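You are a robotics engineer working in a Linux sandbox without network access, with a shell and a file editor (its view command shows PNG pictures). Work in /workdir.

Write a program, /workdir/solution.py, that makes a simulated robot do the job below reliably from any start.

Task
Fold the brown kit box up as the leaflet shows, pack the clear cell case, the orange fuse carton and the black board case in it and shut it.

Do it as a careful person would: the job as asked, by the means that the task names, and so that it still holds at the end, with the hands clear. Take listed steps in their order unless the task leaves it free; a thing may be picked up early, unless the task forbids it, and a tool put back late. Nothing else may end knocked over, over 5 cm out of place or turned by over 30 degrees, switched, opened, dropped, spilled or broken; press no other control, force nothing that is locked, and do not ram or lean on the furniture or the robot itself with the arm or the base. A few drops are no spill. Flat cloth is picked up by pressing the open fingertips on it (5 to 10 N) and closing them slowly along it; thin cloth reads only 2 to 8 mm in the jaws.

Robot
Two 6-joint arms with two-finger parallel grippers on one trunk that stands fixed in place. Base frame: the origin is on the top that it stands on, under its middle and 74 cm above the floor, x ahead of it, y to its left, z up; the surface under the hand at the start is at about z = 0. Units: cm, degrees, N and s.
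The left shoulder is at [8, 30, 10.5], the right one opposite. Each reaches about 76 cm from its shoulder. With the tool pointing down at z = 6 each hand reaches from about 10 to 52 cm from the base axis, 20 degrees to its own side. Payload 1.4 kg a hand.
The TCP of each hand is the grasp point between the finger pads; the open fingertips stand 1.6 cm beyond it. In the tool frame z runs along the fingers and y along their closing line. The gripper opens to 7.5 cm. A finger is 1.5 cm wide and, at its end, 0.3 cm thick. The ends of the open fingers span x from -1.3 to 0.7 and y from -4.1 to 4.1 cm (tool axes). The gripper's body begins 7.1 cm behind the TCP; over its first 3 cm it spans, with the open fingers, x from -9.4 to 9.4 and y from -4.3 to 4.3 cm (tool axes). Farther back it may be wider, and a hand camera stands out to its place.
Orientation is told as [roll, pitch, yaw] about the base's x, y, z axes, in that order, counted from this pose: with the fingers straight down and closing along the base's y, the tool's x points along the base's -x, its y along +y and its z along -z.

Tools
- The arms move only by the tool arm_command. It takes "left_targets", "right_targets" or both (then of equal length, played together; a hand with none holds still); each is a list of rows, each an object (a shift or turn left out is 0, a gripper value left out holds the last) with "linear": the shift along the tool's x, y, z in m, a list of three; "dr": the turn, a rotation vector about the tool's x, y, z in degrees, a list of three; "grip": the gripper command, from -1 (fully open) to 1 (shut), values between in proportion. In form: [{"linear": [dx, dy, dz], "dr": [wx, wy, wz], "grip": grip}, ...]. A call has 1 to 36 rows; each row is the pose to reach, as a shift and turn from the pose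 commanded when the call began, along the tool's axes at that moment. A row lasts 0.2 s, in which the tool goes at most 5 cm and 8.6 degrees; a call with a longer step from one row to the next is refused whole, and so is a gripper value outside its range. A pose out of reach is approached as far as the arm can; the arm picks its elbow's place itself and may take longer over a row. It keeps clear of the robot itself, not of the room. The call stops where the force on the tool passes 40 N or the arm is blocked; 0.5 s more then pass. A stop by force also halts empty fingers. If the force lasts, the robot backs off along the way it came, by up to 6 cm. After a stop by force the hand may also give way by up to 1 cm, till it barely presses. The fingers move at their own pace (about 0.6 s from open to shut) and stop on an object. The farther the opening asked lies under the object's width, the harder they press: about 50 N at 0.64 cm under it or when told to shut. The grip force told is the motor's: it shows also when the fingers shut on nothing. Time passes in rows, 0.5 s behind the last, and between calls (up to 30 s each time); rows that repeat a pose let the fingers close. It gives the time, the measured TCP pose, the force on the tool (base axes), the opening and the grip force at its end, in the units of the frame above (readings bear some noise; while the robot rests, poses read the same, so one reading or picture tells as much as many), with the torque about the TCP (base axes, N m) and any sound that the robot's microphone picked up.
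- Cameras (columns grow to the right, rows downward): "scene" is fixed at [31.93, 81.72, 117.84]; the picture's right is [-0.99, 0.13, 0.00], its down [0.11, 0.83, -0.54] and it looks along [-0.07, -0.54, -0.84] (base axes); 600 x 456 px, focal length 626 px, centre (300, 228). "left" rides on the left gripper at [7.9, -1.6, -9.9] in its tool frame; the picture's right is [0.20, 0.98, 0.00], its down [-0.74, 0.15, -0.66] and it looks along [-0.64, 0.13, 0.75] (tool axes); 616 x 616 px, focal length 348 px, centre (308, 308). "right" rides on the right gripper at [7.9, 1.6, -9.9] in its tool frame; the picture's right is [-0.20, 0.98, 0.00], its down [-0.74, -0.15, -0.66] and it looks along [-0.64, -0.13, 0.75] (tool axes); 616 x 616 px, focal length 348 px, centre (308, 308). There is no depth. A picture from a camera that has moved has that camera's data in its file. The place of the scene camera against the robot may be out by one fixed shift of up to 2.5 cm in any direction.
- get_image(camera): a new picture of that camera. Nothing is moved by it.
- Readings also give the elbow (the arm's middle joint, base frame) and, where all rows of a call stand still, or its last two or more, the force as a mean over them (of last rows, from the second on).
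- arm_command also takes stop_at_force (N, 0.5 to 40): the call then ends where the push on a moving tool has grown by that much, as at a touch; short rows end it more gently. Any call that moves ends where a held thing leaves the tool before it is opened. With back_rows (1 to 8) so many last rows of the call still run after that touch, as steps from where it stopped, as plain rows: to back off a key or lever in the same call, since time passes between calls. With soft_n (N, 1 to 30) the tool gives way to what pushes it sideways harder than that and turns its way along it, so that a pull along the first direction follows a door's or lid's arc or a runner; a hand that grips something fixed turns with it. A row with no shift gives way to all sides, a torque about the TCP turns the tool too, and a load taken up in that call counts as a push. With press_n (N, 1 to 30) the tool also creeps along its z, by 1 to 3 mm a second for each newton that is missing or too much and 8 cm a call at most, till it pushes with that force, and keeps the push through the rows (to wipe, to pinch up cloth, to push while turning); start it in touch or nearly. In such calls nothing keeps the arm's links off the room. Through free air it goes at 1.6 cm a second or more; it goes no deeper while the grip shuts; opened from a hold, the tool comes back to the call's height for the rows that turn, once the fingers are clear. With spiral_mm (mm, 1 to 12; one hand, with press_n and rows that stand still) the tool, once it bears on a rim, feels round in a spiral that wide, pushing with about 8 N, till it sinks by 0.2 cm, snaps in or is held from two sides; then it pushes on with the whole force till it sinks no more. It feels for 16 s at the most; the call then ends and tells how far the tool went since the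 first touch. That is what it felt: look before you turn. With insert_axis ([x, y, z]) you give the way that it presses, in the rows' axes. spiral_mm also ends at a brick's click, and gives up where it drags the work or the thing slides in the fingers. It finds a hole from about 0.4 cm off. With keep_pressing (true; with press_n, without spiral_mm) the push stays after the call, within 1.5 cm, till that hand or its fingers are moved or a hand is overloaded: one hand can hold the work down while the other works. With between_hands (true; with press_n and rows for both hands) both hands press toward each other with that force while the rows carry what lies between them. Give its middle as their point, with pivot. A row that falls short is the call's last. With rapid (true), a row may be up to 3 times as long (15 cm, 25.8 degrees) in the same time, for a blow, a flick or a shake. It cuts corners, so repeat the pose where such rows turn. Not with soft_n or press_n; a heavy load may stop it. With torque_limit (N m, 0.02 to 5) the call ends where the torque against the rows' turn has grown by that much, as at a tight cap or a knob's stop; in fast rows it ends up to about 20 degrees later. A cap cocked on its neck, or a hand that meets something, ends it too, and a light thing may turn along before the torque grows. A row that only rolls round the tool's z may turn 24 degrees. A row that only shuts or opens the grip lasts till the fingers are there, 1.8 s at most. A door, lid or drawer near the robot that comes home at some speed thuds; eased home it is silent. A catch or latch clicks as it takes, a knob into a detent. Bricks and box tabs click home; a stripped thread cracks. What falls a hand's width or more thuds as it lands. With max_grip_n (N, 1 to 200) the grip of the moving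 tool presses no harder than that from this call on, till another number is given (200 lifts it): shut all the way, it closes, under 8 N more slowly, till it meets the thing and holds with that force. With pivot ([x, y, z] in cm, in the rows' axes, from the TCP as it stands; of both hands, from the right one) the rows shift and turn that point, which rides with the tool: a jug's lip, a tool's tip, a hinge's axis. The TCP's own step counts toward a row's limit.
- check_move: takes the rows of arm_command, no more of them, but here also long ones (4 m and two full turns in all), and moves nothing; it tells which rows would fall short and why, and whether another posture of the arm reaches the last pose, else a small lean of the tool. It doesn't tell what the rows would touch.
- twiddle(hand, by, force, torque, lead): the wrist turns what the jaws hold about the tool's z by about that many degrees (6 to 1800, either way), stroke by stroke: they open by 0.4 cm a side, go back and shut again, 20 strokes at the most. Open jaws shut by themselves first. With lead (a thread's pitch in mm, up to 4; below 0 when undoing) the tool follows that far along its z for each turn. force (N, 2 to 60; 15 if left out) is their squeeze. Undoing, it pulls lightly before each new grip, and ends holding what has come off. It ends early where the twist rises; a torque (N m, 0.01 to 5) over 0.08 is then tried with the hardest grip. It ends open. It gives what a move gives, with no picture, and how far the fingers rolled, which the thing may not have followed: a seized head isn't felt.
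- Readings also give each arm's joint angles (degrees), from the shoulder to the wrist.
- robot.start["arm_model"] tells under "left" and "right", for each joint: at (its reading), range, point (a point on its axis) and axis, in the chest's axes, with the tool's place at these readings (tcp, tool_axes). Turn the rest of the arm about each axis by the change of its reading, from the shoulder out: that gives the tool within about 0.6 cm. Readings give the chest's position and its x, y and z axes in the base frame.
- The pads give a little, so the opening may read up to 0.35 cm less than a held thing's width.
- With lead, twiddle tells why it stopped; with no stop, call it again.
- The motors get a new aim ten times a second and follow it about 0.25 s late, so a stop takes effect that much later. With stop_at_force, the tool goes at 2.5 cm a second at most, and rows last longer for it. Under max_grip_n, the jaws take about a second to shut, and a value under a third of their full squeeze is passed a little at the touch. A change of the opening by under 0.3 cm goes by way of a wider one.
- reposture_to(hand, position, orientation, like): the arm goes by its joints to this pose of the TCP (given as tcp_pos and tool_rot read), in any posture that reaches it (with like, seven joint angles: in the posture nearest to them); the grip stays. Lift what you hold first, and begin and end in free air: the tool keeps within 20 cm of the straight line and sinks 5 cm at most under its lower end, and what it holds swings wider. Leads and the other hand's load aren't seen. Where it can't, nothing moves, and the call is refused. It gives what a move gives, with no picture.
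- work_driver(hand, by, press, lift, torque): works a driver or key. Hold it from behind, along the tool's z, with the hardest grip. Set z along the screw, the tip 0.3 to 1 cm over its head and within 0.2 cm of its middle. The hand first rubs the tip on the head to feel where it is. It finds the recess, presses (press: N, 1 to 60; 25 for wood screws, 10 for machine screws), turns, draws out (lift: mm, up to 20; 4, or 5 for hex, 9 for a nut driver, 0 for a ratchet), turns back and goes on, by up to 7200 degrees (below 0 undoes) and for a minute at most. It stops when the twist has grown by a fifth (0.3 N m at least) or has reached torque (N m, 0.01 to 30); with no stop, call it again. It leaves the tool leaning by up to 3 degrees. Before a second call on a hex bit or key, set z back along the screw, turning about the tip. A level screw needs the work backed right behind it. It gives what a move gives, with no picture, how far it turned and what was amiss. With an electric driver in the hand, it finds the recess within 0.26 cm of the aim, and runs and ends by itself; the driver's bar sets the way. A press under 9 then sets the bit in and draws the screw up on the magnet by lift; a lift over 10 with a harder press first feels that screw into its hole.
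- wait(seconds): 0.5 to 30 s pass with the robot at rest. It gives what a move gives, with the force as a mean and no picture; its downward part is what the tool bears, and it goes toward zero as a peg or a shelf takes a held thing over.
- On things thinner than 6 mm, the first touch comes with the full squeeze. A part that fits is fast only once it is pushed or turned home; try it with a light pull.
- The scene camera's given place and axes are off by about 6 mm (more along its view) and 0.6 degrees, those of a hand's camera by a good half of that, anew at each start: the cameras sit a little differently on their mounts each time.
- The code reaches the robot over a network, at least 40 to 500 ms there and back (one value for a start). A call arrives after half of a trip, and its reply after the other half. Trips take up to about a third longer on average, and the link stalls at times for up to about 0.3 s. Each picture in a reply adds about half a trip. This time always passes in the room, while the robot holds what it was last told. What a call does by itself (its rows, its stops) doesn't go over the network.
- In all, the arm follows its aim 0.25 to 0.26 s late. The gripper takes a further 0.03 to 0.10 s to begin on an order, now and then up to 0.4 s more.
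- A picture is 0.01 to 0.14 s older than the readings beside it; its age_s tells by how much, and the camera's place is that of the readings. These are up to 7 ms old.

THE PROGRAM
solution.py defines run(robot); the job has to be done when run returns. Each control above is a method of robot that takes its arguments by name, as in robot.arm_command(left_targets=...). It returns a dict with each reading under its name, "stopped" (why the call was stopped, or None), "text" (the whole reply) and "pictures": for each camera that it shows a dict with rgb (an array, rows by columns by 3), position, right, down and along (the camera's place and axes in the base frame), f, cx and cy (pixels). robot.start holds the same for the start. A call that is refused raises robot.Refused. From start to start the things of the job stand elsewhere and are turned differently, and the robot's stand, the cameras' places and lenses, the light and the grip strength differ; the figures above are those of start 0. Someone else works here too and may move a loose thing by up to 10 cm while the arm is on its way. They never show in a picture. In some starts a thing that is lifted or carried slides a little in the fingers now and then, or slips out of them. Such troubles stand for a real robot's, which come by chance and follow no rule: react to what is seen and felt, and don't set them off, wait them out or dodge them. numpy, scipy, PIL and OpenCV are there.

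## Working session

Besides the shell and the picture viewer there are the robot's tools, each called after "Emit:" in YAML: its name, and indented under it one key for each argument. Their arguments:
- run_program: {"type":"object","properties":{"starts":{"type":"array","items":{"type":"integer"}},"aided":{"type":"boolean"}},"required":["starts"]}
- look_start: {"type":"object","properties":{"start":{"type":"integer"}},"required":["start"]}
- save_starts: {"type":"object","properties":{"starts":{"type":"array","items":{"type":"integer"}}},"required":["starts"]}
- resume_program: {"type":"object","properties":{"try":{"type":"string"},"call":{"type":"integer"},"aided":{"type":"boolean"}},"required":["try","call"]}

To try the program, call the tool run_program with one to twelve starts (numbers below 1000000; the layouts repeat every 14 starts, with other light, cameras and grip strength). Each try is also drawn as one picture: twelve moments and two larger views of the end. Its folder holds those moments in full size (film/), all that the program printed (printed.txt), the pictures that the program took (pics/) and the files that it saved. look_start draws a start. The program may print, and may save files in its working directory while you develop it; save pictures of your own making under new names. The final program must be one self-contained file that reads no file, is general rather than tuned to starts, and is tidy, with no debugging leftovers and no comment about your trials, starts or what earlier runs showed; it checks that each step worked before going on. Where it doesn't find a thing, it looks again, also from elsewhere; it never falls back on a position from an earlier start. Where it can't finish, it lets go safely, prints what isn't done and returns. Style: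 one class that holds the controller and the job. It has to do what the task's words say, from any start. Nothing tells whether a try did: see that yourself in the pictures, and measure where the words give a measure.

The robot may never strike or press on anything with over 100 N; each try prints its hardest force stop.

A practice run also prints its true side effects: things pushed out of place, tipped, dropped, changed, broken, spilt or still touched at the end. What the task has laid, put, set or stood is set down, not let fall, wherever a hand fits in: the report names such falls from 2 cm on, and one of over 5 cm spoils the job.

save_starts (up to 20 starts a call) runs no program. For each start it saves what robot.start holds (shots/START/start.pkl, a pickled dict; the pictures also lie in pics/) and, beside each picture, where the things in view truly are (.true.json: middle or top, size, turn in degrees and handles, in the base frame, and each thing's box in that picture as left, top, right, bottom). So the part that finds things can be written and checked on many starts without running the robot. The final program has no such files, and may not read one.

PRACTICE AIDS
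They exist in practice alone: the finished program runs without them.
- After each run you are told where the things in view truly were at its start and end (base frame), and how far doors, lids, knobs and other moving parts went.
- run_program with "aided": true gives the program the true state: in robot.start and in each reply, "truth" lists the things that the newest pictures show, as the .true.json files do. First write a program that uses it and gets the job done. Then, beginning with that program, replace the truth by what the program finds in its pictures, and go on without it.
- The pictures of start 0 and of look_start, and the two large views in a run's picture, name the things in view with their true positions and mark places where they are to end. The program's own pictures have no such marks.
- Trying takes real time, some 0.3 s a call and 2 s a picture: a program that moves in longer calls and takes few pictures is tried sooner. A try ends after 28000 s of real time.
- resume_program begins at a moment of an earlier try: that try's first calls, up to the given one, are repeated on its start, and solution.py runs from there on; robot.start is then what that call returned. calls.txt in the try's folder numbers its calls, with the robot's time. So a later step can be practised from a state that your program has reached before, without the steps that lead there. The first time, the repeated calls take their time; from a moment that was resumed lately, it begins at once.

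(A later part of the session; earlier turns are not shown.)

```bash
cd /workdir; cat src/10_motion.py
```

```text
class BoxPacker:
    """Moves the two arms, looks through the cameras and does the job."""

    def __init__(self, robot):
        self.robot, self.readings, self.clicks = robot, robot.start, 0
        self.random = np.random.default_rng(0)
        self.state, self.doubt = USUAL.copy(), np.diag(UNSURE ** 2)
        self.errors = {camera: self.state[SLOTS[camera]] for camera in (*HANDS, 'scene')}
        self.sent = {hand: self.read_angles(hand) for hand in HANDS}       # the joint aims that the robot has
        self.wanted = dict(self.sent)                                      # the joint angles that they are to bring
        self.aim = {hand: self.here(hand) for hand in HANDS}               # the same as ways
        self.trailing = {hand: np.zeros(6) for hand in HANDS}
        self.unsettled = set(HANDS)
        self.tints, self.last_views, self.views = {}, {}, []
        self.table = np.full(GROUND.shape[:2], 9.)                         # cm inside the table's edge
        self.blocks, self.items, self.aside, self.packed = [], {}, [], []
        self.begun = False                                                 # whether the present step has touched the card
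        self.mirror = 1                                                    # -1 where the table is free on the right

    @property
    def pose(self):
        return box_in(self.state)[0]

    @pose.setter
    def pose(self, pose):
        self.state[SLOTS['pose']] = pose

    @property
    def folds(self):
        return box_in(self.state)[1]

    def expect(self, folds, spread_=6.):
        """Takes some creases to stand at about these angles."""
        slots = fold_slots(folds)
        self.state[slots] = list(folds.values())
        self.doubt[slots] = self.doubt[:, slots] = 0
        self.doubt = loosened(self.doubt, slots, spread_)

    def loosen(self, spread_):
        """Takes the box to have been moved a little."""
        raised = fold_slots(name for name, angle in self.folds.items() if abs(angle) > 5)
        self.doubt = loosened(loosened(self.doubt, SLOTS['pose'], spread_), raised, 1.5)

    # ------------------------------------------------------------ where the hands are
    def read_angles(self, hand):
        """The joint angles, taken from the finer readings of the TCP."""
        axes = Rotation.from_euler('xyz', self.readings[hand + '_tool_rot'], degrees=True).as_matrix() @ DOWN
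        return joint_angles(hand, vec(*self.readings[hand + '_tcp_pos']), axes)[0]

    def tool(self, hand, q, errors=None):
        """True place of the TCP and true tool axes at joint readings q."""
        e = self.errors[hand] if errors is None else errors
        p, R = links(hand, q + e[:6] + e[6:12] * weight_torques(hand, q))
        stand, foot = spin(e[12:15]), vec(6, 30 * SIDE[hand], 6.4)
        return (p[..., 5, :] - foot) @ stand.T + foot + e[15:18], stand @ R[..., 5, :, :] @ spin(e[18:21])

    def angles(self, hand, tip, axes):
        """Joint readings at which the fingertips truly have this pose, and how far that is within reach."""
        e = self.errors[hand]
        stand, foot = spin(e[12:15]), vec(6, 30 * SIDE[hand], 6.4)
        q, reach = joint_angles(hand, (tip - axes @ TIP - foot - e[15:18]) @ stand + foot,
                                stand.T @ axes @ spin(-e[18:21]))
        return q - e[:6] - e[6:12] * weight_torques(hand, q - e[:6]), reach

    def way_at(self, hand, q, width):
        tcp, axes = self.tool(hand, q)
        return Way(tcp + axes @ TIP, axes, width)

    def here(self, hand):
        return self.way_at(hand, self.read_angles(hand), min(self.readings[hand + '_gripper_width'], OPEN))

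    def strain(self, hand, q, rows):
        """Degrees by which the soft joints must be led past q to exert the rows' forces."""
        p, R = links(hand, q)
        contact = TIP + (rows.finger * rows.width / 2)[..., None] * Y
        point = p[..., 5, :] + apply(R[..., 5, :, :], contact)
        return np.degrees(joint_torques(hand, p, R, point, rows.force) / STIFFNESS)

    # ------------------------------------------------------------ room to move
    def room(self, hand, q, width, points=None):
        """Least gap of an arm to the table, the trunk, its own base, the fixed things and some points."""
        middle, radius = balls(hand, q, width), BALLS[:, 4]
        body, own = self.body_room(hand, middle), slice(WRIST, -4)
        gap = np.minimum(body, (middle[..., own, 2] - radius[own]).min(-1))
        for normals, offsets in self.blocks:
            gap = np.minimum(gap, ((middle[..., 4:, :] @ normals.T - offsets).max(-1) - radius[4:]).min(-1))
        if points is not None and len(points):
            gap = np.minimum(gap, gaps(middle[..., WRIST:, :], radius[WRIST:], points, np.zeros(len(points))))
        return gap

    @staticmethod
    def body_room(hand, middle):
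        radius, height = BALLS[:, 4], middle[..., 2]
        trunk = np.hypot(middle[..., 0] - .3 + .33 * np.clip(height - 10, 0, 50), middle[..., 1]) - radius
        base = np.minimum(gaps(middle[..., WRIST + 1:, :], radius[WRIST + 1:], middle[..., :5, :], radius[:5]),
                          gaps(middle[..., WRIST + 1:, :], radius[WRIST + 1:], FEET, np.full(len(FEET), 4.3)))
        shoulder = np.linalg.norm(middle - vec(6, -30 * SIDE[hand], 9.5), axis=-1) - BULK - 6.5
        return np.minimum(np.minimum(trunk - np.interp(height, (4.5, 12.5), (6, 2.5)), shoulder).min(-1), base - .5)

    def rate(self, hand, rows, points=None):
        """How much room (cm) the rows leave, and the arm's balls at them, both as it stands and as it is led."""
        q, reach = self.angles(hand, rows.tip, rows.axes)
        led = q + self.strain(hand, q, rows)
        true = q + self.errors[hand][:6]
        margin = np.minimum(within_limits(led), within_limits(q)) / 3
        stiff = (np.minimum(q[..., 2], led[..., 2]) - 25) / 3
        led_balls = balls(hand, led, rows.width)
        ahead = np.linalg.norm(links(hand, led)[0][..., 5, :] - links(hand, q)[0][..., 5, :], axis=-1)
        room = np.min([margin, stiff, reach * 5, 14 - ahead, self.room(hand, true, rows.width, points),
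                       self.body_room(hand, led_balls)], 0)
        return room, np.stack([balls(hand, true, rows.width), led_balls])

    def arms_apart(self, hand, q, width):
        other = OTHER[hand]
        others = balls(other, np.array([self.wanted[other], self.sent[other]]), self.aim[other].width).reshape(-1, 3)
        return gaps(balls(hand, q, width), BULK, others, np.tile(BULK, 2)) - .5

    def free_room(self, hand, q, width, points):
        """The room that an arm has in free air, also from the other arm."""
        true = q + self.errors[hand][:6]
        return np.min([self.room(hand, true, width, points), balls(hand, true, width)[:, -2:, 2].min(1) - 2,
                       self.arms_apart(hand, q, width)], 0)

    def obstacles(self, but=None, box_pose=None):
        """Points on the standing parts of the box and on the things to pack."""
        points = [item_points(name, pose) for name, pose in self.items.items() if name != but]
        if but != 'box':
            points.append(box_points(self.pose if box_pose is None else box_pose, self.folds))
        points = np.vstack([np.zeros((0, 3))] + points)
        return points[points[:, 2] > .8]

    # ------------------------------------------------------------ moving
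    def call(self, control, **arguments):
        try:
            self.readings = control(**arguments)
        except self.robot.Refused as refusal:
            raise Trouble(f'a move was refused ({refusal})') from refusal
        self.clicks += self.readings['text'].count('click')

    def pause(self, seconds):
        self.call(self.robot.wait, seconds=seconds)

    def rows_for(self, hand, path):
        """A path of joint angles and openings, with as many points between as the robot's rows need."""
        path = np.vstack([np.r_[self.sent[hand], path[0, 6]], path])
        path[1:, :6] = np.clip(path[1:, :6], LIMITS[0] + .7, LIMITS[1] - .7)
        p, R = links(hand, path[:, :6])
        steps = np.linalg.norm(np.diff(p[:, 5], axis=0), axis=1) / 4.2
        turns = np.linalg.norm(spin_of(inverse(R[:-1, 5]) @ R[1:, 5]), axis=1) / 7.5
        counts = np.ceil(np.maximum(np.maximum(steps, turns), .1)).astype(int)
        at = np.concatenate([k + np.arange(1, n + 1) / n for k, n in enumerate(counts)])
        return np.array([np.interp(at, np.arange(len(path)), column) for column in path.T]).T

    def targets_for(self, hand, rows):
        p0, R0 = (field[5] for field in links(hand, self.sent[hand]))
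        p, R = (field[:, 5] for field in links(hand, rows[:, :6]))
        return [{'linear': shift.tolist(), 'dr': turn.tolist(), 'grip': float(np.clip(1 - 2 * width / OPEN, -1, 1))}
                for shift, turn, width in zip((p - p0) @ R0 / 100, spin_of(R0.T @ R), rows[:, 6])]

    def send(self, paths, **options):
        """Plays paths of joint angles and openings for one or both hands."""
        while paths:
            paths = {hand: self.rows_for(hand, path) for hand, path in paths.items()}
            count = min(max(map(len, paths.values())), 22)
            rows = {hand: path[np.minimum(np.arange(count), len(path) - 1)] for hand, path in paths.items()}
            self.call(self.robot.arm_command, **{hand + '_targets': self.targets_for(hand, rows[hand]) for hand in rows}, **options)
            stop, short = self.readings['stopped'], re.findall(SHORT_ROW, self.readings['text'])
            if stop:
                holding = {hand: np.r_[self.sent[hand], self.aim[hand].width][None] for hand in HANDS}
                self.sent = {hand: self.read_angles(hand) for hand in HANDS}
                self.unsettled.update(HANDS)
                if 'left the tool' not in stop:
                    self.give_up(HANDS, stop)
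                done = int(re.search(r'row (\d+)', stop)[1]) - 1
                paths = {**holding, **{hand: path[min(done, len(path) - 1):] for hand, path in paths.items()}}
            elif short:
                self.fall_short(rows, short)
            else:
                self.sent.update({hand: rows[hand][-1, :6] for hand in rows})
                paths = {hand: path[count:] for hand, path in paths.items() if count < len(path)}

    def fall_short(self, rows, reports):
        """Works out where the aims have got to in a call that ended at a pose out of reach."""
        last, missing = int(reports[0][1]), {hand: float(cm) for hand, _, cm in reports}
        for hand in rows:
            before, after = np.vstack([self.sent[hand], rows[hand][:, :6]])[last - 1:last + 1]
            length = np.linalg.norm(links(hand, after)[0][5] - links(hand, before)[0][5])
            self.sent[hand] = after + (before - after) * min(missing.get(hand, 0.) / (length + 1e-6), 1)
        self.unsettled.update(rows)
        self.give_up(rows, 'a pose was out of reach')

    def give_up(self, hands, reason):
        for hand in hands:
            self.wanted[hand], self.aim[hand] = self.read_angles(hand), self.here(hand)
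        raise Trouble(reason)

    def lead(self, hand, q):
        """The joint aims that bring the joints to q against their friction."""
        aims = []
        for row in q:
            self.trailing[hand] = np.clip(self.trailing[hand] + (row - self.wanted[hand]) / .15, -1, 1)
            self.wanted[hand] = row
            aims.append(row + self.trailing[hand] * FRICTION)
        return np.array(aims)

    def move(self, ways, step=2., **options):
        """Takes the fingertips of one or both hands along ways in the robot's frame."""
        paths = {}
        for hand, list_ in ways.items():
            rows = between(self.aim[hand], list_, step)
            self.aim[hand], rows = rows[-1], stacked(rows)
            q = self.angles(hand, rows.tip, rows.axes)[0]
            paths[hand] = np.c_[self.lead(hand, q) + self.strain(hand, q, rows), rows.width]
        self.send(paths, **options)

    def work(self, ways, step=2., **options):
        """The same for ways in the box frame."""
        self.move({hand: placed(list_, self.pose) for hand, list_ in ways.items()}, step, **options)

    def lag(self, hand, push):
        """How many cm the fingertips trail their aim along a push, and how many cm they give to each newton of it."""
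        aim, q = self.aim[hand]._replace(force=push), self.wanted[hand]
        give = links(hand, q + self.strain(hand, q, stacked([aim]))[0])[0][5] - links(hand, q)[0][5]
        return (aim.tip - self.here(hand).tip) @ push, give @ push * 1.1

    def follow(self, hand, ways, most, step=1., slack=SLACK, patience=1):
        """Pushes something along ways in the box frame, with as much more or less force as keeps the fingers on them."""
        extra = 0.
        for way in between(self.aim[hand], placed(ways, self.pose), step, newtons=30):
            newtons = np.linalg.norm(way.force)
            push = way.force / max(newtons, 1e-6)
            for _ in range(patience):
                extra = np.clip(extra, -newtons, most - newtons)
                self.move({hand: [way._replace(force=push * (newtons + extra))]}, .5)
                if not newtons:
                    break
                behind, give = self.lag(hand, push)
                extra += .8 * (behind + slack) / give
                if behind + slack < .35:
                    break

    def rise(self, hand, height):
        """Eases off and takes the fingertips straight up, as far as the other arm allows."""
        ways = [eased(self.aim[hand], up * Z) for up in np.linspace(0, max(height - self.aim[hand].tip[2], 0), 4)]
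        gap = self.arms_apart(hand, self.angles(hand, *stacked(ways)[:2])[0], ways[0].width)
        self.move({hand: ways[:np.argmin(np.r_[gap > min(gap[0] - .2, -.3), False])]})

    def route(self, hand, goal, width):
        """Joint angles that lead to the goal through free air, or None."""
        points, start = self.obstacles(), self.wanted[hand]

        def line(a, b):
            return np.linspace(a, b, int(np.abs((b - a) * SWING).max() / 2.5) + 2)[1:]

        def free_part(q):
            near = np.min([ends[k] - .3 + np.abs((q - end) * SWING).max(1) / 15 for k, end in enumerate((start, goal))], 0)
            return np.argmin(np.r_[self.free_room(hand, q, width, points) > np.minimum(1.5, near), False])

        def grow(tree, toward):
            nearest = min(tree, key=lambda branch: np.abs((branch[-1] - toward) * SWING).sum())
            q = line(nearest[-1], toward)
            count = free_part(q)
            count = count if count == len(q) else count - 2
            if count > 0:
                tree.append(nearest + [q[count - 1]])
            return count == len(q)

        if within_limits(goal) < 0:
            return None
        ends, trees = self.free_room(hand, np.array([start, goal]), width, points), ([[start]], [[goal]])
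        met = grow(trees[0], goal)
        for attempt in range(1500):
            if met:
                break
            first, second = trees[attempt % 2], trees[1 - attempt % 2]
            toward = first[self.random.integers(len(first))][-1] + self.random.normal(size=6) * 12 / SWING - vec(0, 8, 0, 0, 0, 0)
            grow(first, np.clip(toward, LIMITS[0] + vec(5, 35, 25, 5, 20, 3), LIMITS[1] - vec(5, 5, 15, 3, 20, 3)))
            met = grow(second, first[-1][-1])
        if not met:
            return None
        corners, path = trees[0][-1] + trees[1][-1][::-1], [start]
        while len(corners) > 1:
            reach = next((k for k in range(len(corners) - 1, 1, -1)
                          if free_part(line(corners[0], corners[k])) == len(line(corners[0], corners[k]))), 1)
            path.extend(line(corners[0], corners[reach]))
            corners = corners[reach:]
        return np.array(path[1:])

    def travel(self, hand, way):
        """Takes a hand to a pose in the robot's frame by any free route."""
        goal = self.angles(hand, way.tip, way.axes)[0]
        q = self.route(hand, goal, max(way.width, self.aim[hand].width))
        if q is None:
            raise Trouble(f'the {hand} arm has no free way')
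        self.aim[hand], q = eased(way), q[::-2][::-1]
        self.send({hand: np.c_[self.lead(hand, q), np.full(len(q), way.width)]})

    def settle(self, hand):
        """Gives the arm its place anew in so many words, for all other moves only count from the last."""
        q = self.wanted[hand] + np.where(self.wanted[hand] > LIMITS.mean(0), -2, 2)
        p, R = links(hand, q)
        angles = Rotation.from_matrix(R[5] @ DOWN).as_euler('xyz', degrees=True)
        self.call(self.robot.reposture_to, hand=hand, position=p[5].tolist(), orientation=angles.tolist(),
                  like=np.insert(q, 2, 0).tolist())
        self.sent[hand] = self.wanted[hand] = q
        self.aim[hand] = self.way_at(hand, q, self.aim[hand].width)
        self.unsettled.discard(hand)

    def park(self, hand, needed=None):
        """Folds an arm up over its base, turned away from the places that are needed."""
        def room(q):
            return min(gaps(balls(hand, q, OPEN)[2:], BULK[2:], needed, np.full(len(needed), 5.)), self.room(hand, q, OPEN), 3)

        q = PARKED if needed is None else max((PARKED + vec(turn, 0, 0, 0, 0, 0) for turn in (0, -30, 30, -60, -90)), key=room)
        if np.abs(self.wanted[hand] - q).max() > 5:
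            self.travel(hand, self.way_at(hand, q, self.aim[hand].width))
        if hand in self.unsettled:
            self.settle(hand)

    def make_way(self, hand, rows):
        """Parks the other arm where it leaves a hand room for some ways (stacked)."""
        self.park(OTHER[hand], self.rate(hand, rows)[1][0, :, 5:].reshape(-1, 3))

    def park_both(self):
        with suppress(Trouble):
            self.park(HANDS[0])
        for hand in HANDS[::-1]:
            self.park(hand)

    def let_go(self):
        """Has both hands ease off, open where they hold something, and lift clear."""
        for hand in HANDS:
            now, width = eased(self.aim[hand]), self.readings[hand + '_gripper_width']
            if self.readings[hand + '_gripper_force'] > 3 and width > .1:
                now = now._replace(width=min(width + 1.2, OPEN))
            with suppress(Trouble):
                self.move({hand: [now] * 2}, 1.)
        for hand in sorted(HANDS, key=lambda hand: -self.aim[hand].tip[2]):
            with suppress(Trouble):
                self.rise(hand, max(7, min(self.aim[hand].tip[2] + 3, 13)))
```

```bash
cd /workdir; cat src/20_plans.py
```

```text
    # ------------------------------------------------------------ choosing hands and postures
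    def hold_rooms(self, hand, pose, hold):
        """The usable ways of a hold, the room that each leaves, and the arm's balls at it."""
        R, t = frame_of(pose)
        rows = all_placed(hold.ways, pose)
        q, reach = joint_angles(hand, rows.tip - rows.axes @ TIP, rows.axes)
        usable = np.flatnonzero((within_limits(q) > 0) & (reach > 0))
        room, arm = self.rate(hand, chosen(rows, usable), self.obstacles('box'))
        good = np.flatnonzero(room > -.5)
        usable, room, arm = usable[good], room[good], arm[:, good]
        exit_room, leaving = self.rate(hand, all_placed(chosen(hold.exits, usable), pose))
        room = np.minimum(room, exit_room)
        if len(hold.card):
            room = np.minimum(room, gaps(arm[0, :, 1:-4], BALLS[1:-4, 4], hold.card @ R.T + t, np.full(len(hold.card), hold.margin - 1.2)))
        return usable, room, np.vstack([arm, leaving[:1]])

    def best_plan(self, pose, options):
        """Of some options, the plan with most room at a pose of the box."""
        R, t = frame_of(pose)
        rated, things = [], self.obstacles('box')
        for option in options:
            room, arm = self.rate(option.hand, stacked(placed(sum(option.stages.values(), []), pose)), things)
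            rated.append((min(room.min(), 2 + room.min() / 50), option, arm))
        best, known = NO_PLAN, {}
        for room, (hand, stages, holds_), arm in sorted(rated, key=lambda r: -r[0])[:10]:
            if room <= best.room + .1:
                break
            card, ways = holds_[0].card @ R.T + t, []
            if len(card):
                room = min(room, gaps(arm[0, :, 1:WRIST + 3], BALLS[1:WRIST + 3, 4], card, np.zeros(len(card))).min())
            names = np.repeat(list(stages), [len(stage) for stage in stages.values()])
            for hold in holds_:
                if (id(hold), hand) not in known:
                    known[id(hold), hand] = self.hold_rooms(OTHER[hand], pose, hold)
                usable, held, holder = known[id(hold), hand]
                good = np.flatnonzero(held > best.room)
                if room <= best.room or not len(good):
                    break
                scores = np.minimum(held[good], 2)
                rows = np.flatnonzero(np.isin(names, hold.stages or names))
                for k, row in [*product((0, 1), rows)] + [(2, rows[-1])] * bool(hold.stages):
                    scores = np.minimum(scores, gaps(holder[k, good, 2:], BULK[2:], arm[min(k, 1), row, 2:], BULK[2:]) - .5)
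                    good, scores = good[scores >= min(best.room, scores.max())], scores[scores >= min(best.room, scores.max())]
                scores -= 1.5 * (1 + hold.ways.axes[usable[good], 2, 2])
                room = min(room, scores.max())
                ways.append(chosen(hold.ways, usable[good[scores.argmax()]]))
            if room > best.room and len(ways) == len(holds_):
                best = Plan(room, hand, stages, ways)
        return best

    def reach_room(self, option, poses):
        """The room that some of an option's ways leave at each pose of the box; -9 where there is next to none."""
        hand, ways = option.hand, sum(option.stages.values(), [])
        room, alive = np.full(len(poses), 9.), np.arange(len(poses))
        keys = [ways[k] for k in np.unique(np.linspace(0, len(ways) - 1, 9).round().astype(int))]
        for way in keys[::4]:
            if len(alive):
                rows = riding(way, poses[alive])
                q, reach = joint_angles(hand, rows.tip - rows.axes @ TIP, rows.axes)
                alive = alive[(within_limits(q - self.errors[hand][:6]) > 0) & (reach > 0)]
        for way in keys[::2] + keys[1::2]:
            if len(alive):
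                room[alive] = np.minimum(room[alive], self.rate(hand, riding(way, poses[alive]))[0])
                alive = alive[room[alive] > .3]
        return np.where(np.isin(np.arange(len(poses)), alive), room, -9)

    def is_flat(self):
        """Whether the box has no side yet by which it could be turned."""
        return max(self.folds[hand + ' side'] for hand in HANDS) < 55

    def stations(self, step):
        """Poses to which the box might be brought for a step, the present one first, and how unwelcome each is."""
        now = self.pose
        if self.is_flat():
            usual = BENCH[None] * vec(1, self.mirror, 0) + now[2] * Z
            poses = list(product(np.arange(13., 40, 1.5), np.arange(-36., 37, 1.5), [now[2]]))
        else:
            usual = np.vstack([STATIONS[step], STATIONS[mirrored(step)] * vec(1, -1, -1)])
            near = np.array(list(product(range(-2, 3), repeat=3))) * GRID
            poses = np.vstack([*(usual[:, None] + near), list(product(range(14, 39, 2), range(-36, 37, 3), range(-180, 180, 15)))])
        poses = np.vstack([now, poses])
        grid, toil, _ = self.box_routes()
        costs = toil[node_at(grid, poses)] / 200
        costs += distance(poses[:, None], usual).min(1) / (30 if self.is_flat() else 15)
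        costs += np.clip(-poses[:, 1] * self.mirror / 30, 0, .4)
        costs[0] -= .35
        return poses, costs

    def station(self, step, options, plan_at, least=0.):
        """The worth of the best pose of the box for one of a step's options, and that pose (or None)."""
        poses, costs = self.stations(step)
        card, things = box_points((0, 0, 0), self.folds)[::2], self.obstacles('box') * vec(1, 1, 0)
        best = (-9., None)
        for part in np.split(np.argsort(costs), (70, 300, 1000, 3000)):
            if not len(part) or best[0] > 1.2 - costs[part[0]]:
                break
            part = part[(self.table_room(card, poses[part], things, OVERHANG) > 1.2) | (part == 0)]
            rooms = np.array([self.reach_room(option, poses[part]) for option in options])
            hopes = np.minimum(rooms.max(0), 1.5) - costs[part]
            for _ in range(12):
                if not len(part) or hopes.max() < best[0] + .1:
                    break
                k = hopes.argmax()
                room = plan_at(poses[part[k]], [options[i] for i in np.flatnonzero(rooms[:, k] > 0)]).room
                if room > least and min(room, 1.5) - costs[part[k]] > best[0]:
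                    best = min(room, 1.5) - costs[part[k]], poses[part[k]]
                apart = distance(poses[part], poses[part[k]]) / 5
                hopes -= np.where(apart == 0, 9, np.clip(1.5 - room, .1, 1) * np.maximum(1.5 - apart, 0))
        return best

    def bring(self, step, options, plan_at):
        """Brings the box to where there is room for a step, and gives the plan for it there."""
        self.watch_items()
        for attempt, least in enumerate((0, -.15, -.3, -.5)):
            pose = self.station(step, options, plan_at, least)[1]
            if pose is not None:
                self.shift_box(pose, 2.2 - .4 * attempt)
                plan = plan_at(self.pose, options)
                if plan.room > least - .1:
                    return plan
        raise Trouble('the arms have no room')

    def options(self, step):
        """The ways in which a step may be done, each with the ways of holding the box meanwhile."""
        def hold(ways, *changes, stages=None, tilt=0., margin=.8, leave=hovering):
            R, t = tipped(1, tilt)
            card, edges = (np.vstack([box_points((0, 0, 0), {**self.folds, **change}, points) for change in changes or [{step: 0}]])
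                           @ R.T + t for points in (PANEL_POINTS, PANEL_EDGES))
            clear = np.min([finger_room(eased(ways, up * Z), edges[edges[:, 2] > 1.5]) for up in (0, 2)], 0) > margin
            return Hold(chosen(ways, clear), chosen(leave(ways), clear), card[card[:, 2] > 1.5], margin, stages)

        side, found = SIDE.get(step.split()[0]), []
        rising = [{'back': angle, 'lid': 0} for angle in (50, 90)]
        if step.endswith('side'):
            push = -side * Y
            for spot in (-3, 0, 3):
                hinge = PANELS[step].hinge + spot * X
                held = hold(holds([hinge + span * push for span in (10.5, 13.5, 16.5)], 27, -5 * push))
                found += [({**prise_ways(hinge, push, 3.88, 16, f), **crease_ways(hinge, push, 3.88, 152, f)}, [held]) for f in (1, -1)]
        elif step.endswith('ear'):
            end = -1 if 'front' in step else 1
            held = hold(holds([(-end * 2, -side * 4), (-end * 2, side * 3), (-9, 0), (13, 4), (13, -4), (19, 0)], 12))
            found = [(ear_ways(side, end, lean, toward, heel), [held])
                     for lean, toward in ((12, 10), (16, 10), (20, -25), (20, 45), (26, 10), (28, -35), (28, 55))
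                     for heel in ((65, 85), (35, 85), (0, 85), (-45, 90), (65, 130))]
        elif step == 'front':
            held = hold(holds([(2, -3), (2, 3), (3.5, 0)], 20, -2 * X))
            for f in (1, -1):
                stages = {**chain_ways(vec(-6.4, .6 * f, .15), X, 8.15, f, (14, 32, 50, 70, 90)), **roll_ways(.6 * f, f)}
                first = 'inside' if self.clicks else 'behind' if self.folds['rim'] > 25 else 'under'
                found.append((dict(list(stages.items())[list(stages).index(first):]), [held]))
        elif step.endswith(('wing', 'flap')):
            angle, newtons, spots, spans = (152, 4.5, (X, 2 * X), (6, 8.5, 11)) if side else (106, 6., (-3 * Y, 0, 3 * Y), (5, 6.5))
            push, raised = -PANELS[step].outward, self.folds['back']
            for hinge in (PANELS[step].hinge + spot for spot in spots):
                held = hold(holds([hinge + span * push for span in spans], 25, -3 * push), tilt=raised)
                found += [(ramp_ways(hinge, push, raised, angle, newtons, roll, sway), [held])
                          for roll in (-90, 0, 90) for sway in (-18, 0, 18)]
        elif step == 'back':
            held = hold(holds([(-1.5, -4), (-1.5, 4), (1, -4), (1, 4)], 16), *rising, {'back': 90, 'lid': 12})
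            found = [(back_ways(3 * s, roll * s, sway * s), [held]) for s in (1, -1) for roll in (-90, 0) for sway in (20, 34)]
        elif step == 'shut':
            angle = np.clip(self.folds['back'] + self.folds['lid'] - 10, 47, 90)
            for size, slot, *_ in list(ITEMS.values())[::2]:
                y = -4.5 * np.sign(slot)
                held = hold(holds([(-2.5, 1.2 * slot)], 12, height=size[2] + CARD), *rising, {'back': 90, 'lid': 41},
                            stages=['behind', 'draw'], margin=.15, leave=slipping_out)
                backed = hold(stoppers(y), {'back': 90, 'lid': 64},
                              stages=['cradle', 'fold', 'tuck', 'press'], margin=-.1, leave=standing_off)
                found += [(shut_ways(y, f, sway, start, angle), [held, backed])
                          for f, sway, start in product((1, -1), (-30, -15, 0, 15, 30), (12, 0, -20))]
        return [Option(hand, *option) for option in found if option[0] for hand in HANDS]

    def tip_options(self, end, angle):
        """The ways of tipping the box by a side over its front or back crease, each with the card that is lifted."""
        card, tilts = box_points((0, 0, 0), self.folds), [tipped(end, a) for a in np.linspace(0, angle, 6)]
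        lifted, found = [card[card[:, 0] * end < 6.4] @ T.T + shift for T, shift in tilts], []
        for side, closing, lean in product((1, -1), (1, -1), (0, 12, 24, 36)):
            grip = side_grip(side, 0, closing, -end * lean)
            grip = side_grip(side, end * (4.7 - (finger_end(2.4) @ grip.axes[0] * end).max()), closing, -end * lean)
            held = [Way(T @ grip.tip + shift, T @ grip.axes, 0., -3 * Z * (k > 0)) for k, (T, shift) in enumerate(tilts)]
            found += [Option(hand, {'down': [eased(grip, 4.5 * Z), grip], 'tip': held}, lifted) for hand in HANDS]
        return found

    def tip_plan(self, pose, options):
        """The best of these at a pose of the box; in place of holds it has the points that the other arm must keep off."""
        R, t = frame_of(pose)
        best = NO_PLAN
        for hand, stages, lifted in options:
            room, arm = self.rate(hand, stacked(placed(stages['down'] + stages['tip'], pose)), self.obstacles('box'))
            if room.min() > best.room:
                swept = [points @ R.T + t for points in lifted]
                room = min(room.min(), 2, *(gaps(middle[1:FINGERS], BALLS[1:FINGERS, 4], points, np.zeros(len(points)))
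                                            for middle, points in zip(arm[0, 3:], swept[1:])))
                room -= .15 * (4.7 - abs(stages['down'][1].tip[0]))
                if room > best.room:
                    best = Plan(room, hand, stages, np.vstack(swept + list(arm[0])))
        return best
```

```bash
cd /workdir; cat src/35_views.py; cat dev/tail.py
```

```text
    # ------------------------------------------------------------ looking from chosen places
    def lookouts(self, hand, target, scatter):
        """Some views that a hand's camera could have of a point and round it, from free air."""
        last, count = self.last_views[hand], 3000
        azimuth, lean, roll, far = self.random.random((4, count))
        axes = leaning(360 * azimuth, 70 * lean, 360 * roll)
        cameras = target + self.random.normal(size=(count, 3)) * vec(scatter, scatter, 0)
        cameras -= axes @ unit(vec(-.35, .08 * SIDE[hand], .93)) * (17 + 38 * far[:, None] ** 2)
        tips = cameras - axes @ (last.mount.origin - TIP)
        q, reach = self.angles(hand, tips, axes)
        q = q[(within_limits(q) > 4) & (q[:, 2] > 25) & (reach > 1) & (tips[:, 2] > 6)][:250]
        q = q[self.free_room(hand, q, OPEN, self.obstacles()) > 3]
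        nearest = np.argsort(np.abs((q - self.wanted[hand]) * SWING).max(1))[:8]
        return [last._replace(q=angles, width=OPEN) for angles in np.vstack([q[nearest], q[:18]])]

    def look_from(self, view):
        self.travel(view.camera, self.way_at(view.camera, view.q, OPEN))
        return self.snap(view.camera)

    def doubt_left(self, view, interest):
        """How unsure some values would still be after a picture from a place."""
        eye = self.eye(view)
        outline = outline_of(eye, view.colours.shape[:2], self.pose, self.folds)
        outline = chosen(outline, (pick(self.robot_in(view), outline.pixels) == 0) & (self.ground_room(cast(eye, outline.pixels, 0)) > 1))
        if len(outline.points) < 25:
            return np.inf
        rates, noises = self.outline_rates(view, eye, outline, self.pose, self.folds), blur_of(eye, outline)
        return np.sum(interest @ corrected(self.doubt, rates, 0 * noises, noises * np.sqrt(1 + len(noises) / 25))[1] * interest)

    def study(self, hand, interest, target, scatter, count, guesses=()):
        """Takes pictures of the box till some values are sure enough. Tells whether it was seen; None if it wasn't looked for."""
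        seen = None
        for _ in range(count):
            doubt = np.sum(interest @ self.doubt * interest)
            if doubt < 1 and (seen or not guesses):
                break
            self.park(OTHER[hand])
            views = self.lookouts(hand, target, scatter)
            left = np.array([self.doubt_left(view, interest) for view in views] + [np.inf])
            if left.min() > (np.inf if guesses and not seen else .85 * doubt) or np.isinf(left.min()):
                break
            way_there = np.array([np.abs((view.q - self.wanted[hand]) * SWING).max() for view in views])
            view = self.look_from(views[np.argmin(np.log(np.maximum(left[:-1], .4)) + way_there / 400)])
            seen = bool(self.see_box(view, guesses) or seen)
        return seen

    def calibrate(self, hand, count=6):
        """Looks at the box from several places, till it is known where the hand's fingertips truly go on it."""
        random, origin = np.random.default_rng(1), frame_of(self.pose)[1]
        azimuth, lean, roll = random.random((3, 300))
        tips = BENCH * vec(1, self.mirror, 0) + random.normal(size=(300, 3)) * vec(7, 9, 0) + Z
        q, reach = self.angles(hand, tips, leaning(360 * azimuth, 30 * lean, 360 * roll))
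        interest = np.zeros((12, 3, len(self.state)))
        for rates, k in zip(interest, np.flatnonzero((within_limits(q) > 0) & (reach > 0))):
            rates[:, SLOTS[hand]][:, :21] = error_rates(hand, q[k], tips[k])[3:, :21]
            rates[:, SLOTS['pose']] = -np.c_[X, Y, np.radians(np.cross(Z, tips[k] - origin))]
        interest = interest.reshape(36, -1) / 6 / .14
        return self.study(hand, interest, box_points(self.pose, self.folds).mean(0), 6, count)

    def inspect(self, hand, guesses):
        """Finds out how some creases stand, of which the first guess is the likeliest."""
        self.expect(guesses[0], [14. if 'ear' in name and angle < 0 else 6. for name, angle in guesses[0].items()])
        self.loosen(vec(.4, .4, 1.5))
        crease = next(iter(guesses[0]))
        R, t = panel_frames(self.pose, self.folds)[crease]
        names = [name for name in guesses[0] if name == crease or name.endswith(('side', 'lid'))]
        interest = np.eye(len(self.state))[fold_slots(names)] / np.array([[5. if 'ear' in name else 2.2] for name in names])
        if self.study(hand, interest, R @ PANELS[crease].outline.mean(0) + t, 4, 2, guesses[1:]) is not True and len(guesses) > 1:
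            self.find_box(guesses[1:])

    def confirm_box(self, hand):
        """Makes sure, from where a hand is, that the box has not been moved."""
        before = self.pose
        missed = self.see_box(self.snap(hand)) is False and not self.see_box(self.snap('scene'))
        if missed or distance(self.pose, before) > 2.5:
            raise Trouble('the box is not where it was')

    def nearer_hand(self, point):
        return 'left' if point[1] > 0 else 'right'

    def views_round(self):
        """Pictures of the table: the scene camera's with the arms out of the way, then the hands' toward several sides."""
        self.park_both()
        yield self.snap('scene')
        for hand in HANDS[::self.mirror]:
            for turn in (0, 35, -35):
                q = vec(turn, -25, 85, 84, 90, 0)
                if self.free_room(hand, q[None], OPEN, self.obstacles())[0] > 2:
                    yield self.look_from(self.last_views[hand]._replace(q=q))
            yield self.snap('scene')
            self.park(hand)

    def find_box(self, guesses=()):
        """Searches for the box, first near where it was."""
        for view in self.views_round():
            middle = box_points(self.pose, self.folds).mean(0) * vec(1, 1, 0) + self.pose[2] * Z
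            if self.search_box(view, middle, (12, 12, 45), guesses) or self.discover_box(view, guesses):
                return
        raise Trouble('the box is nowhere to be seen')

    def note_items(self, views):
        """Takes the things' places from the pictures that show them best."""
        for name in ITEMS:
            share, pose = max((self.see_item(name, view) for view in views), key=lambda seen: seen[0])
            if share > .25 and name not in self.packed:
                self.items[name] = pose

    def watch_items(self):
        """Looks whether the things to pack still lie where they did, and clears away those that have come into the box's way."""
        view = self.snap('scene') if self.items else None
        for name, before in list(self.items.items()):
            share, pose = self.see_item(name, view)
            if share > .5 and np.linalg.norm((pose - before)[:2]) > 3:
                self.items[name] = pose
                if self.in_the_way(name) and not self.lies_in_box(name):
                    self.put_away(name)

    def find_item(self, name):
        """Searches for a thing with the scene camera, and then with the hands wherever that could not see the table."""
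        self.park_both()
        view, places = self.snap('scene'), GROUND[::2, ::2].reshape(-1, 3)
        places = places[(self.ground_room(places) > 2) & (np.hypot(places[:, 0] - 6, np.abs(places[:, 1]) - 30) < 56)]
        for _ in range(14):
            share, pose = self.see_item(name, view)
            if share > .3:
                self.items[name] = pose
                return
            bare = ndimage.binary_opening(~np.isin(self.on_ground(view, slabs(self.pose, self.folds)), (TABLE, )), iterations=2)
            places = places[self.cell(bare, places)]
            if not len(places):
                break
            target = places[self.random.integers(len(places))]
            hand = self.nearer_hand(target)
            self.park(OTHER[hand])
            views = self.lookouts(hand, target, 2)
            if views:
                view = self.look_from(max(views, key=lambda v: pick(1 - self.robot_in(v), project(self.eye(v), places)[0]).sum()))
        raise Trouble(f'the {name} is nowhere to be seen')

    def survey(self):
        """Finds the box, the table with what stands on it and the things to pack, and gets to know the nearer arm."""
        first = {camera: self.snap(camera, picture) for camera, picture in self.readings['pictures'].items()}
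        found = self.discover_box(first['scene'])
        self.remember(first['scene'])
        self.map_table()
        for view in self.views_round():
            found = (found and self.see_box(view)) or self.discover_box(view)
            self.remember(view)
            if found and self.map_table():
                break
        if not found:
            raise Trouble('the box is nowhere to be seen')
        hand = self.nearer_hand(self.pose)
        self.mirror = SIDE[hand]
        self.note_items(self.views)
        self.calibrate(hand)
        self.map_table()
        self.note_items(self.views)
        for name in ITEMS:
            if name not in self.items:
                self.find_item(name)


import pickle, time, os, sys, linecache, traceback
np.set_printoptions(precision=1,suppress=True,linewidth=200)
TN={'left side':'left side','right side':'right side','front wall':'front','wall top':'rim','inner wall':'inner','back wall':'back','lid':'lid','lid flap':'flap','left lid wing':'left wing','right lid wing':'right wing',**{f'{a} {b} ear':f'{a} {b} ear' for a in HANDS for b in ('front','back')}}
def short(n): return ''.join(w[0] for w in n.split()).upper() if ' ' in n else n
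class Spy:
    def __init__(s,r,g): s.r=r; s.g=g; s.start=r.start; s.Refused=r.Refused; s.n=0; s.pics=0; s.truth={}; s.note(r.start)
    def note(s,o):
        s.time=o.get('time_s',getattr(s,'time',0))
        for t in o.get('truth') or []: s.truth[t['name']]=t
    def __getattr__(s,k):
        def f(**kw):
            s.n+=1; o=getattr(s.r,k)(**kw); s.note(o); s.pics+=k=='get_image'
            if k in('arm_command','wait','reposture_to'):
                extra=[l for l in o['text'].split('\n') if l and not l.startswith(('time_s','left_','right_','chest','left joints allow','right joints allow','stops so far'))]
                if extra or o['stopped']: s.g.log('    !',[e[:150] for e in extra],o['left_ft_force'],o['right_ft_force'])
            return o
        return f
class Dev(BoxPacker):
    last_step=None; first_step=None
    def __init__(s,robot):
        s.logf=open('log.txt','w'); s.dry=getattr(robot,'__dict__',{}).get('dry'); s.aided=bool(robot.start.get('truth')); s.records=[]; super().__init__(Spy(robot,s))
    def log(s,*a): print(f'#{s.robot.n} t{s.robot.time:.0f}',*a,file=s.logf,flush=True)
    def tfolds(s): return {TN[n[14:]]:t['now'] for n,t in s.robot.truth.items() if 'now' in t and n[14:] in TN}
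    def tpose(s):
        t=s.robot.truth.get('brown kit box'); return vec(t['centre'][0],t['centre'][1],wrap(t['yaw']+90)) if t else 0*Z
    def titem(s,n):
        t=s.robot.truth.get(n); return vec(*t['centre'][:2],t['yaw']+90) if t else 0*Z
    def tl(s):
        t=s.robot.truth.get('brown kit box')
        if not t: return ''
        now=s.tfolds(); old=s.__dict__.setdefault('seen',{}); out=[]
            if abs(v-old.get(k,0))>1.5: out.append(f'{short(k)}={v:.0f}'); old[k]=v
        if distance(s.tpose(),old.get('pose',0*Z))>.35: old['pose']=s.tpose(); out.append(f'box{s.tpose()}')
        return ' '.join(out)+(f" tilt{t['tilt']} z{t['centre'][2]}" if t['tilt'] or t['centre'][2]>.25 else '')
    def st(s,tag,*hands):
        R,t=frame_of(s.pose); out=[]
        for h in hands:
            w=s.here(h); out.append(f"{h[0]} {R.T@(w.tip-t)} e{R.T@(w.tip-s.aim[h].tip)} F{(R.T@vec(*s.readings[h+'_ft_force'])).round(0)} w{w.width:.1f}")
        s.log(tag,*out,'|',s.tl())
    def tag(s):
        f=sys._getframe(2); m=re.findall(r"stages\['(.*?)'\]",linecache.getline(f.f_code.co_filename,f.f_lineno))
        return '  '+('+'.join(m) or f.f_code.co_name)
    def move(s,ways,*a,**k):
        if s.dry and (s.robot.r.sliding or s.robot.r.dragging): ways={h:[eased(w,-.8*Z*(w.force[2]<-3)) for w in l] for h,l in ways.items()}
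        super().move(ways,*a,**k)
    def work(s,ways,*a,**k): tag=s.tag(); super().work(ways,*a,**k); tag.strip()=='lift_edge' or s.st(tag,*ways)
    def follow(s,h,*a,**k): tag=s.tag(); super().follow(h,*a,**k); s.st(tag+f' f{np.linalg.norm(s.aim[h].force):.0f}',h)
    def lag(s,h,push):
        b,c=super().lag(h,push)
        return (-SLACK if s.dry else b),c
    def snap(s,c,p=None):
        v=super().snap(c,p); s.records.append(dict(n=s.robot.n,pic=s.robot.pics,camera=c,state=s.state.copy(),doubt=s.doubt.astype(np.float32),tpose=s.tpose(),tfolds=s.tfolds(),
            readings={k:x for k,x in s.readings.items() if k not in('pictures','truth','text','arm_model')})); return v
    def fit_guesses(s,*a): s.fit=super().fit_guesses(*a); return s.fit
    def rel(s):
        return wrap(s.pose-s.tpose()) if s.aided else s.pose
    def see_box(s,v,g=()):
        p=s.pose; r=super().see_box(v,g); s.log('  see',v.camera,r,s.fit.right,s.fit.wrong,'d',wrap(s.pose-p),'err',s.rel(),{short(k):round(s.folds[k]) for k in (g[0] if g else ())} or ''); return r
    def search_box(s,v,*a): r=super().search_box(v,*a); s.log('  search',v.camera,r,s.pose,'err',s.rel()); return r
    def map_table(s): r=super().map_table(); s.log('  map',r,len(s.blocks)); return r
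    def calibrate(s,h,*a):
        r=super().calibrate(h,*a)
        if r is not None: s.log('CAL',h,r,s.errors[h][:6],s.errors[h][12:21])
        return r
    def see_item(s,n,v,*a):
        r=super().see_item(n,v,*a); d=r[1]-s.titem(n) if r[0] else 0*Z; d[2]=wrap(2*d[2])/2; s.log('  item',n.split()[1],v.camera,round(r[0],2),'err',d); return r
    def station(s,step,*a):
        t=time.process_time(); r=super().station(step,*a); s.log('  station',step,round(r[0],2),r[1],f'cpu{time.process_time()-t:.1f}'); return r
    def bring(s,step,*a):
        p=super().bring(step,*a); w=next(iter(p.stages.values()))[0] if p.stages else None
        s.log('PLAN',step,s.pose,round(p.room,1),p.hand,*((w.tip,w.axes[:,2],w.finger) if w else ()),*[f'hold{h.tip}{h.axes[:,2]}' for h in (p.holds if isinstance(p.holds,list) else [])]); return p
    def slide(s,h,grip,poses):
        s.log(' slide',h,grip.tip,grip.axes[:,2],len(poses),poses[-1])
        if s.dry: s.robot.r.sliding=h
        try: super().slide(h,grip,poses)
        finally:
            if s.dry: s.robot.r.sliding=None
    def carry(s,n,goal,**k):
        s.log('CARRY',n,s.items[n],goal); super().carry(n,goal,**k)
        R,t=frame_of(s.tpose()); T=s.robot.truth.get(n)
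        if T: s.log('  lies',s.in_box(s.items[n]) if k else s.items[n],'truly',R.T@(vec(*T['centre'])-t) if k else T['centre'],wrap(2*(T['yaw']+90-s.tpose()[2]))/2,T['tilt'])
    def drag(s,n):
        s.log('DRAG',n,s.items[n])
        if s.dry: s.robot.r.dragging=True
        try: super().drag(n)
        finally:
            if s.dry: s.robot.r.dragging=False
        s.log('  now',s.items.get(n))
    def lift_edge(s,h,ways): r=BoxPacker.lift_edge(s,h,ways); s.st(f'  lift {r} f{np.linalg.norm(s.aim[h].force):.1f}',h); return r
    def holds_item(s,n,h): s.log('  jaws',h,s.readings[h+'_gripper_width'],s.here(h).tip); return super().holds_item(n,h)
    def let_go(s): s.log('LET GO',repr(sys.exc_info()[1])); super().let_go()
    def inspect(s,h,guesses):
        if s.dry and sys._getframe(1).f_code.co_name!='achieve': s.robot.r.fold(guesses[0])
        super().inspect(h,guesses)
        if s.aided: s.robot.get_image(camera='scene')
        T=s.tfolds(); s.log('SAW',*[f'{short(k)} {s.folds[k]:.0f}/{T.get(k,-99):.0f}±{np.sqrt(s.doubt[i,i]):.1f}' for k,i in zip(guesses[0],fold_slots(guesses[0]))],'|',s.tl())
    def achieve(s,step,action,done,**k):
        s.count=s.__dict__.get('count',0)+1
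        if s.first_step and s.count<s.first_step: return
        if True:
            pickle.dump({k:v for k,v in s.__dict__.items() if k in KEEP}|{'last':{h:tuple(v._replace(mount=tuple(v.mount),colours=v.colours.shape)) for h,v in s.last_views.items()}},open(f'ckpt{s.count:02d}_{s.robot.n}.pkl','wb'))
        s.log('STEP',s.count,step,action.__name__,f'cpu{time.process_time():.0f} pics{s.robot.pics}')
        if s.last_step and s.count>s.last_step: raise Trouble('end of test')
        super().achieve(step,action,done,**k)
    def restore(s,path):
        d=pickle.load(open(path,'rb')); s.state[:]=d.pop('state'); s.first_step=d.pop('count')
        for h,v in d.pop('last').items(): v=View(*v); s.last_views[h]=v._replace(mount=Eye(*v.mount),colours=np.zeros(v.colours,np.uint8))
        s.__dict__.update(d); s.aim={h:s.way_at(h,s.wanted[h],min(OPEN,s.readings[h+'_gripper_width'])) for h in HANDS}; s.survey=lambda:None
    def do_job(s):
        try: super().do_job()
        except Exception: s.log('CRASH',traceback.format_exc()); print('CRASH',traceback.format_exc()[-600:])
        s.log('END',f'cpu{time.process_time():.0f} pics{s.robot.pics}',s.tl())
        if not s.dry: pickle.dump(s.records,open('records.pkl','wb'))
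KEEP='state doubt sent wanted trailing unsettled tints table blocks items aside packed mirror clicks count'.split()
def run(robot): Dev(robot).do_job()
```

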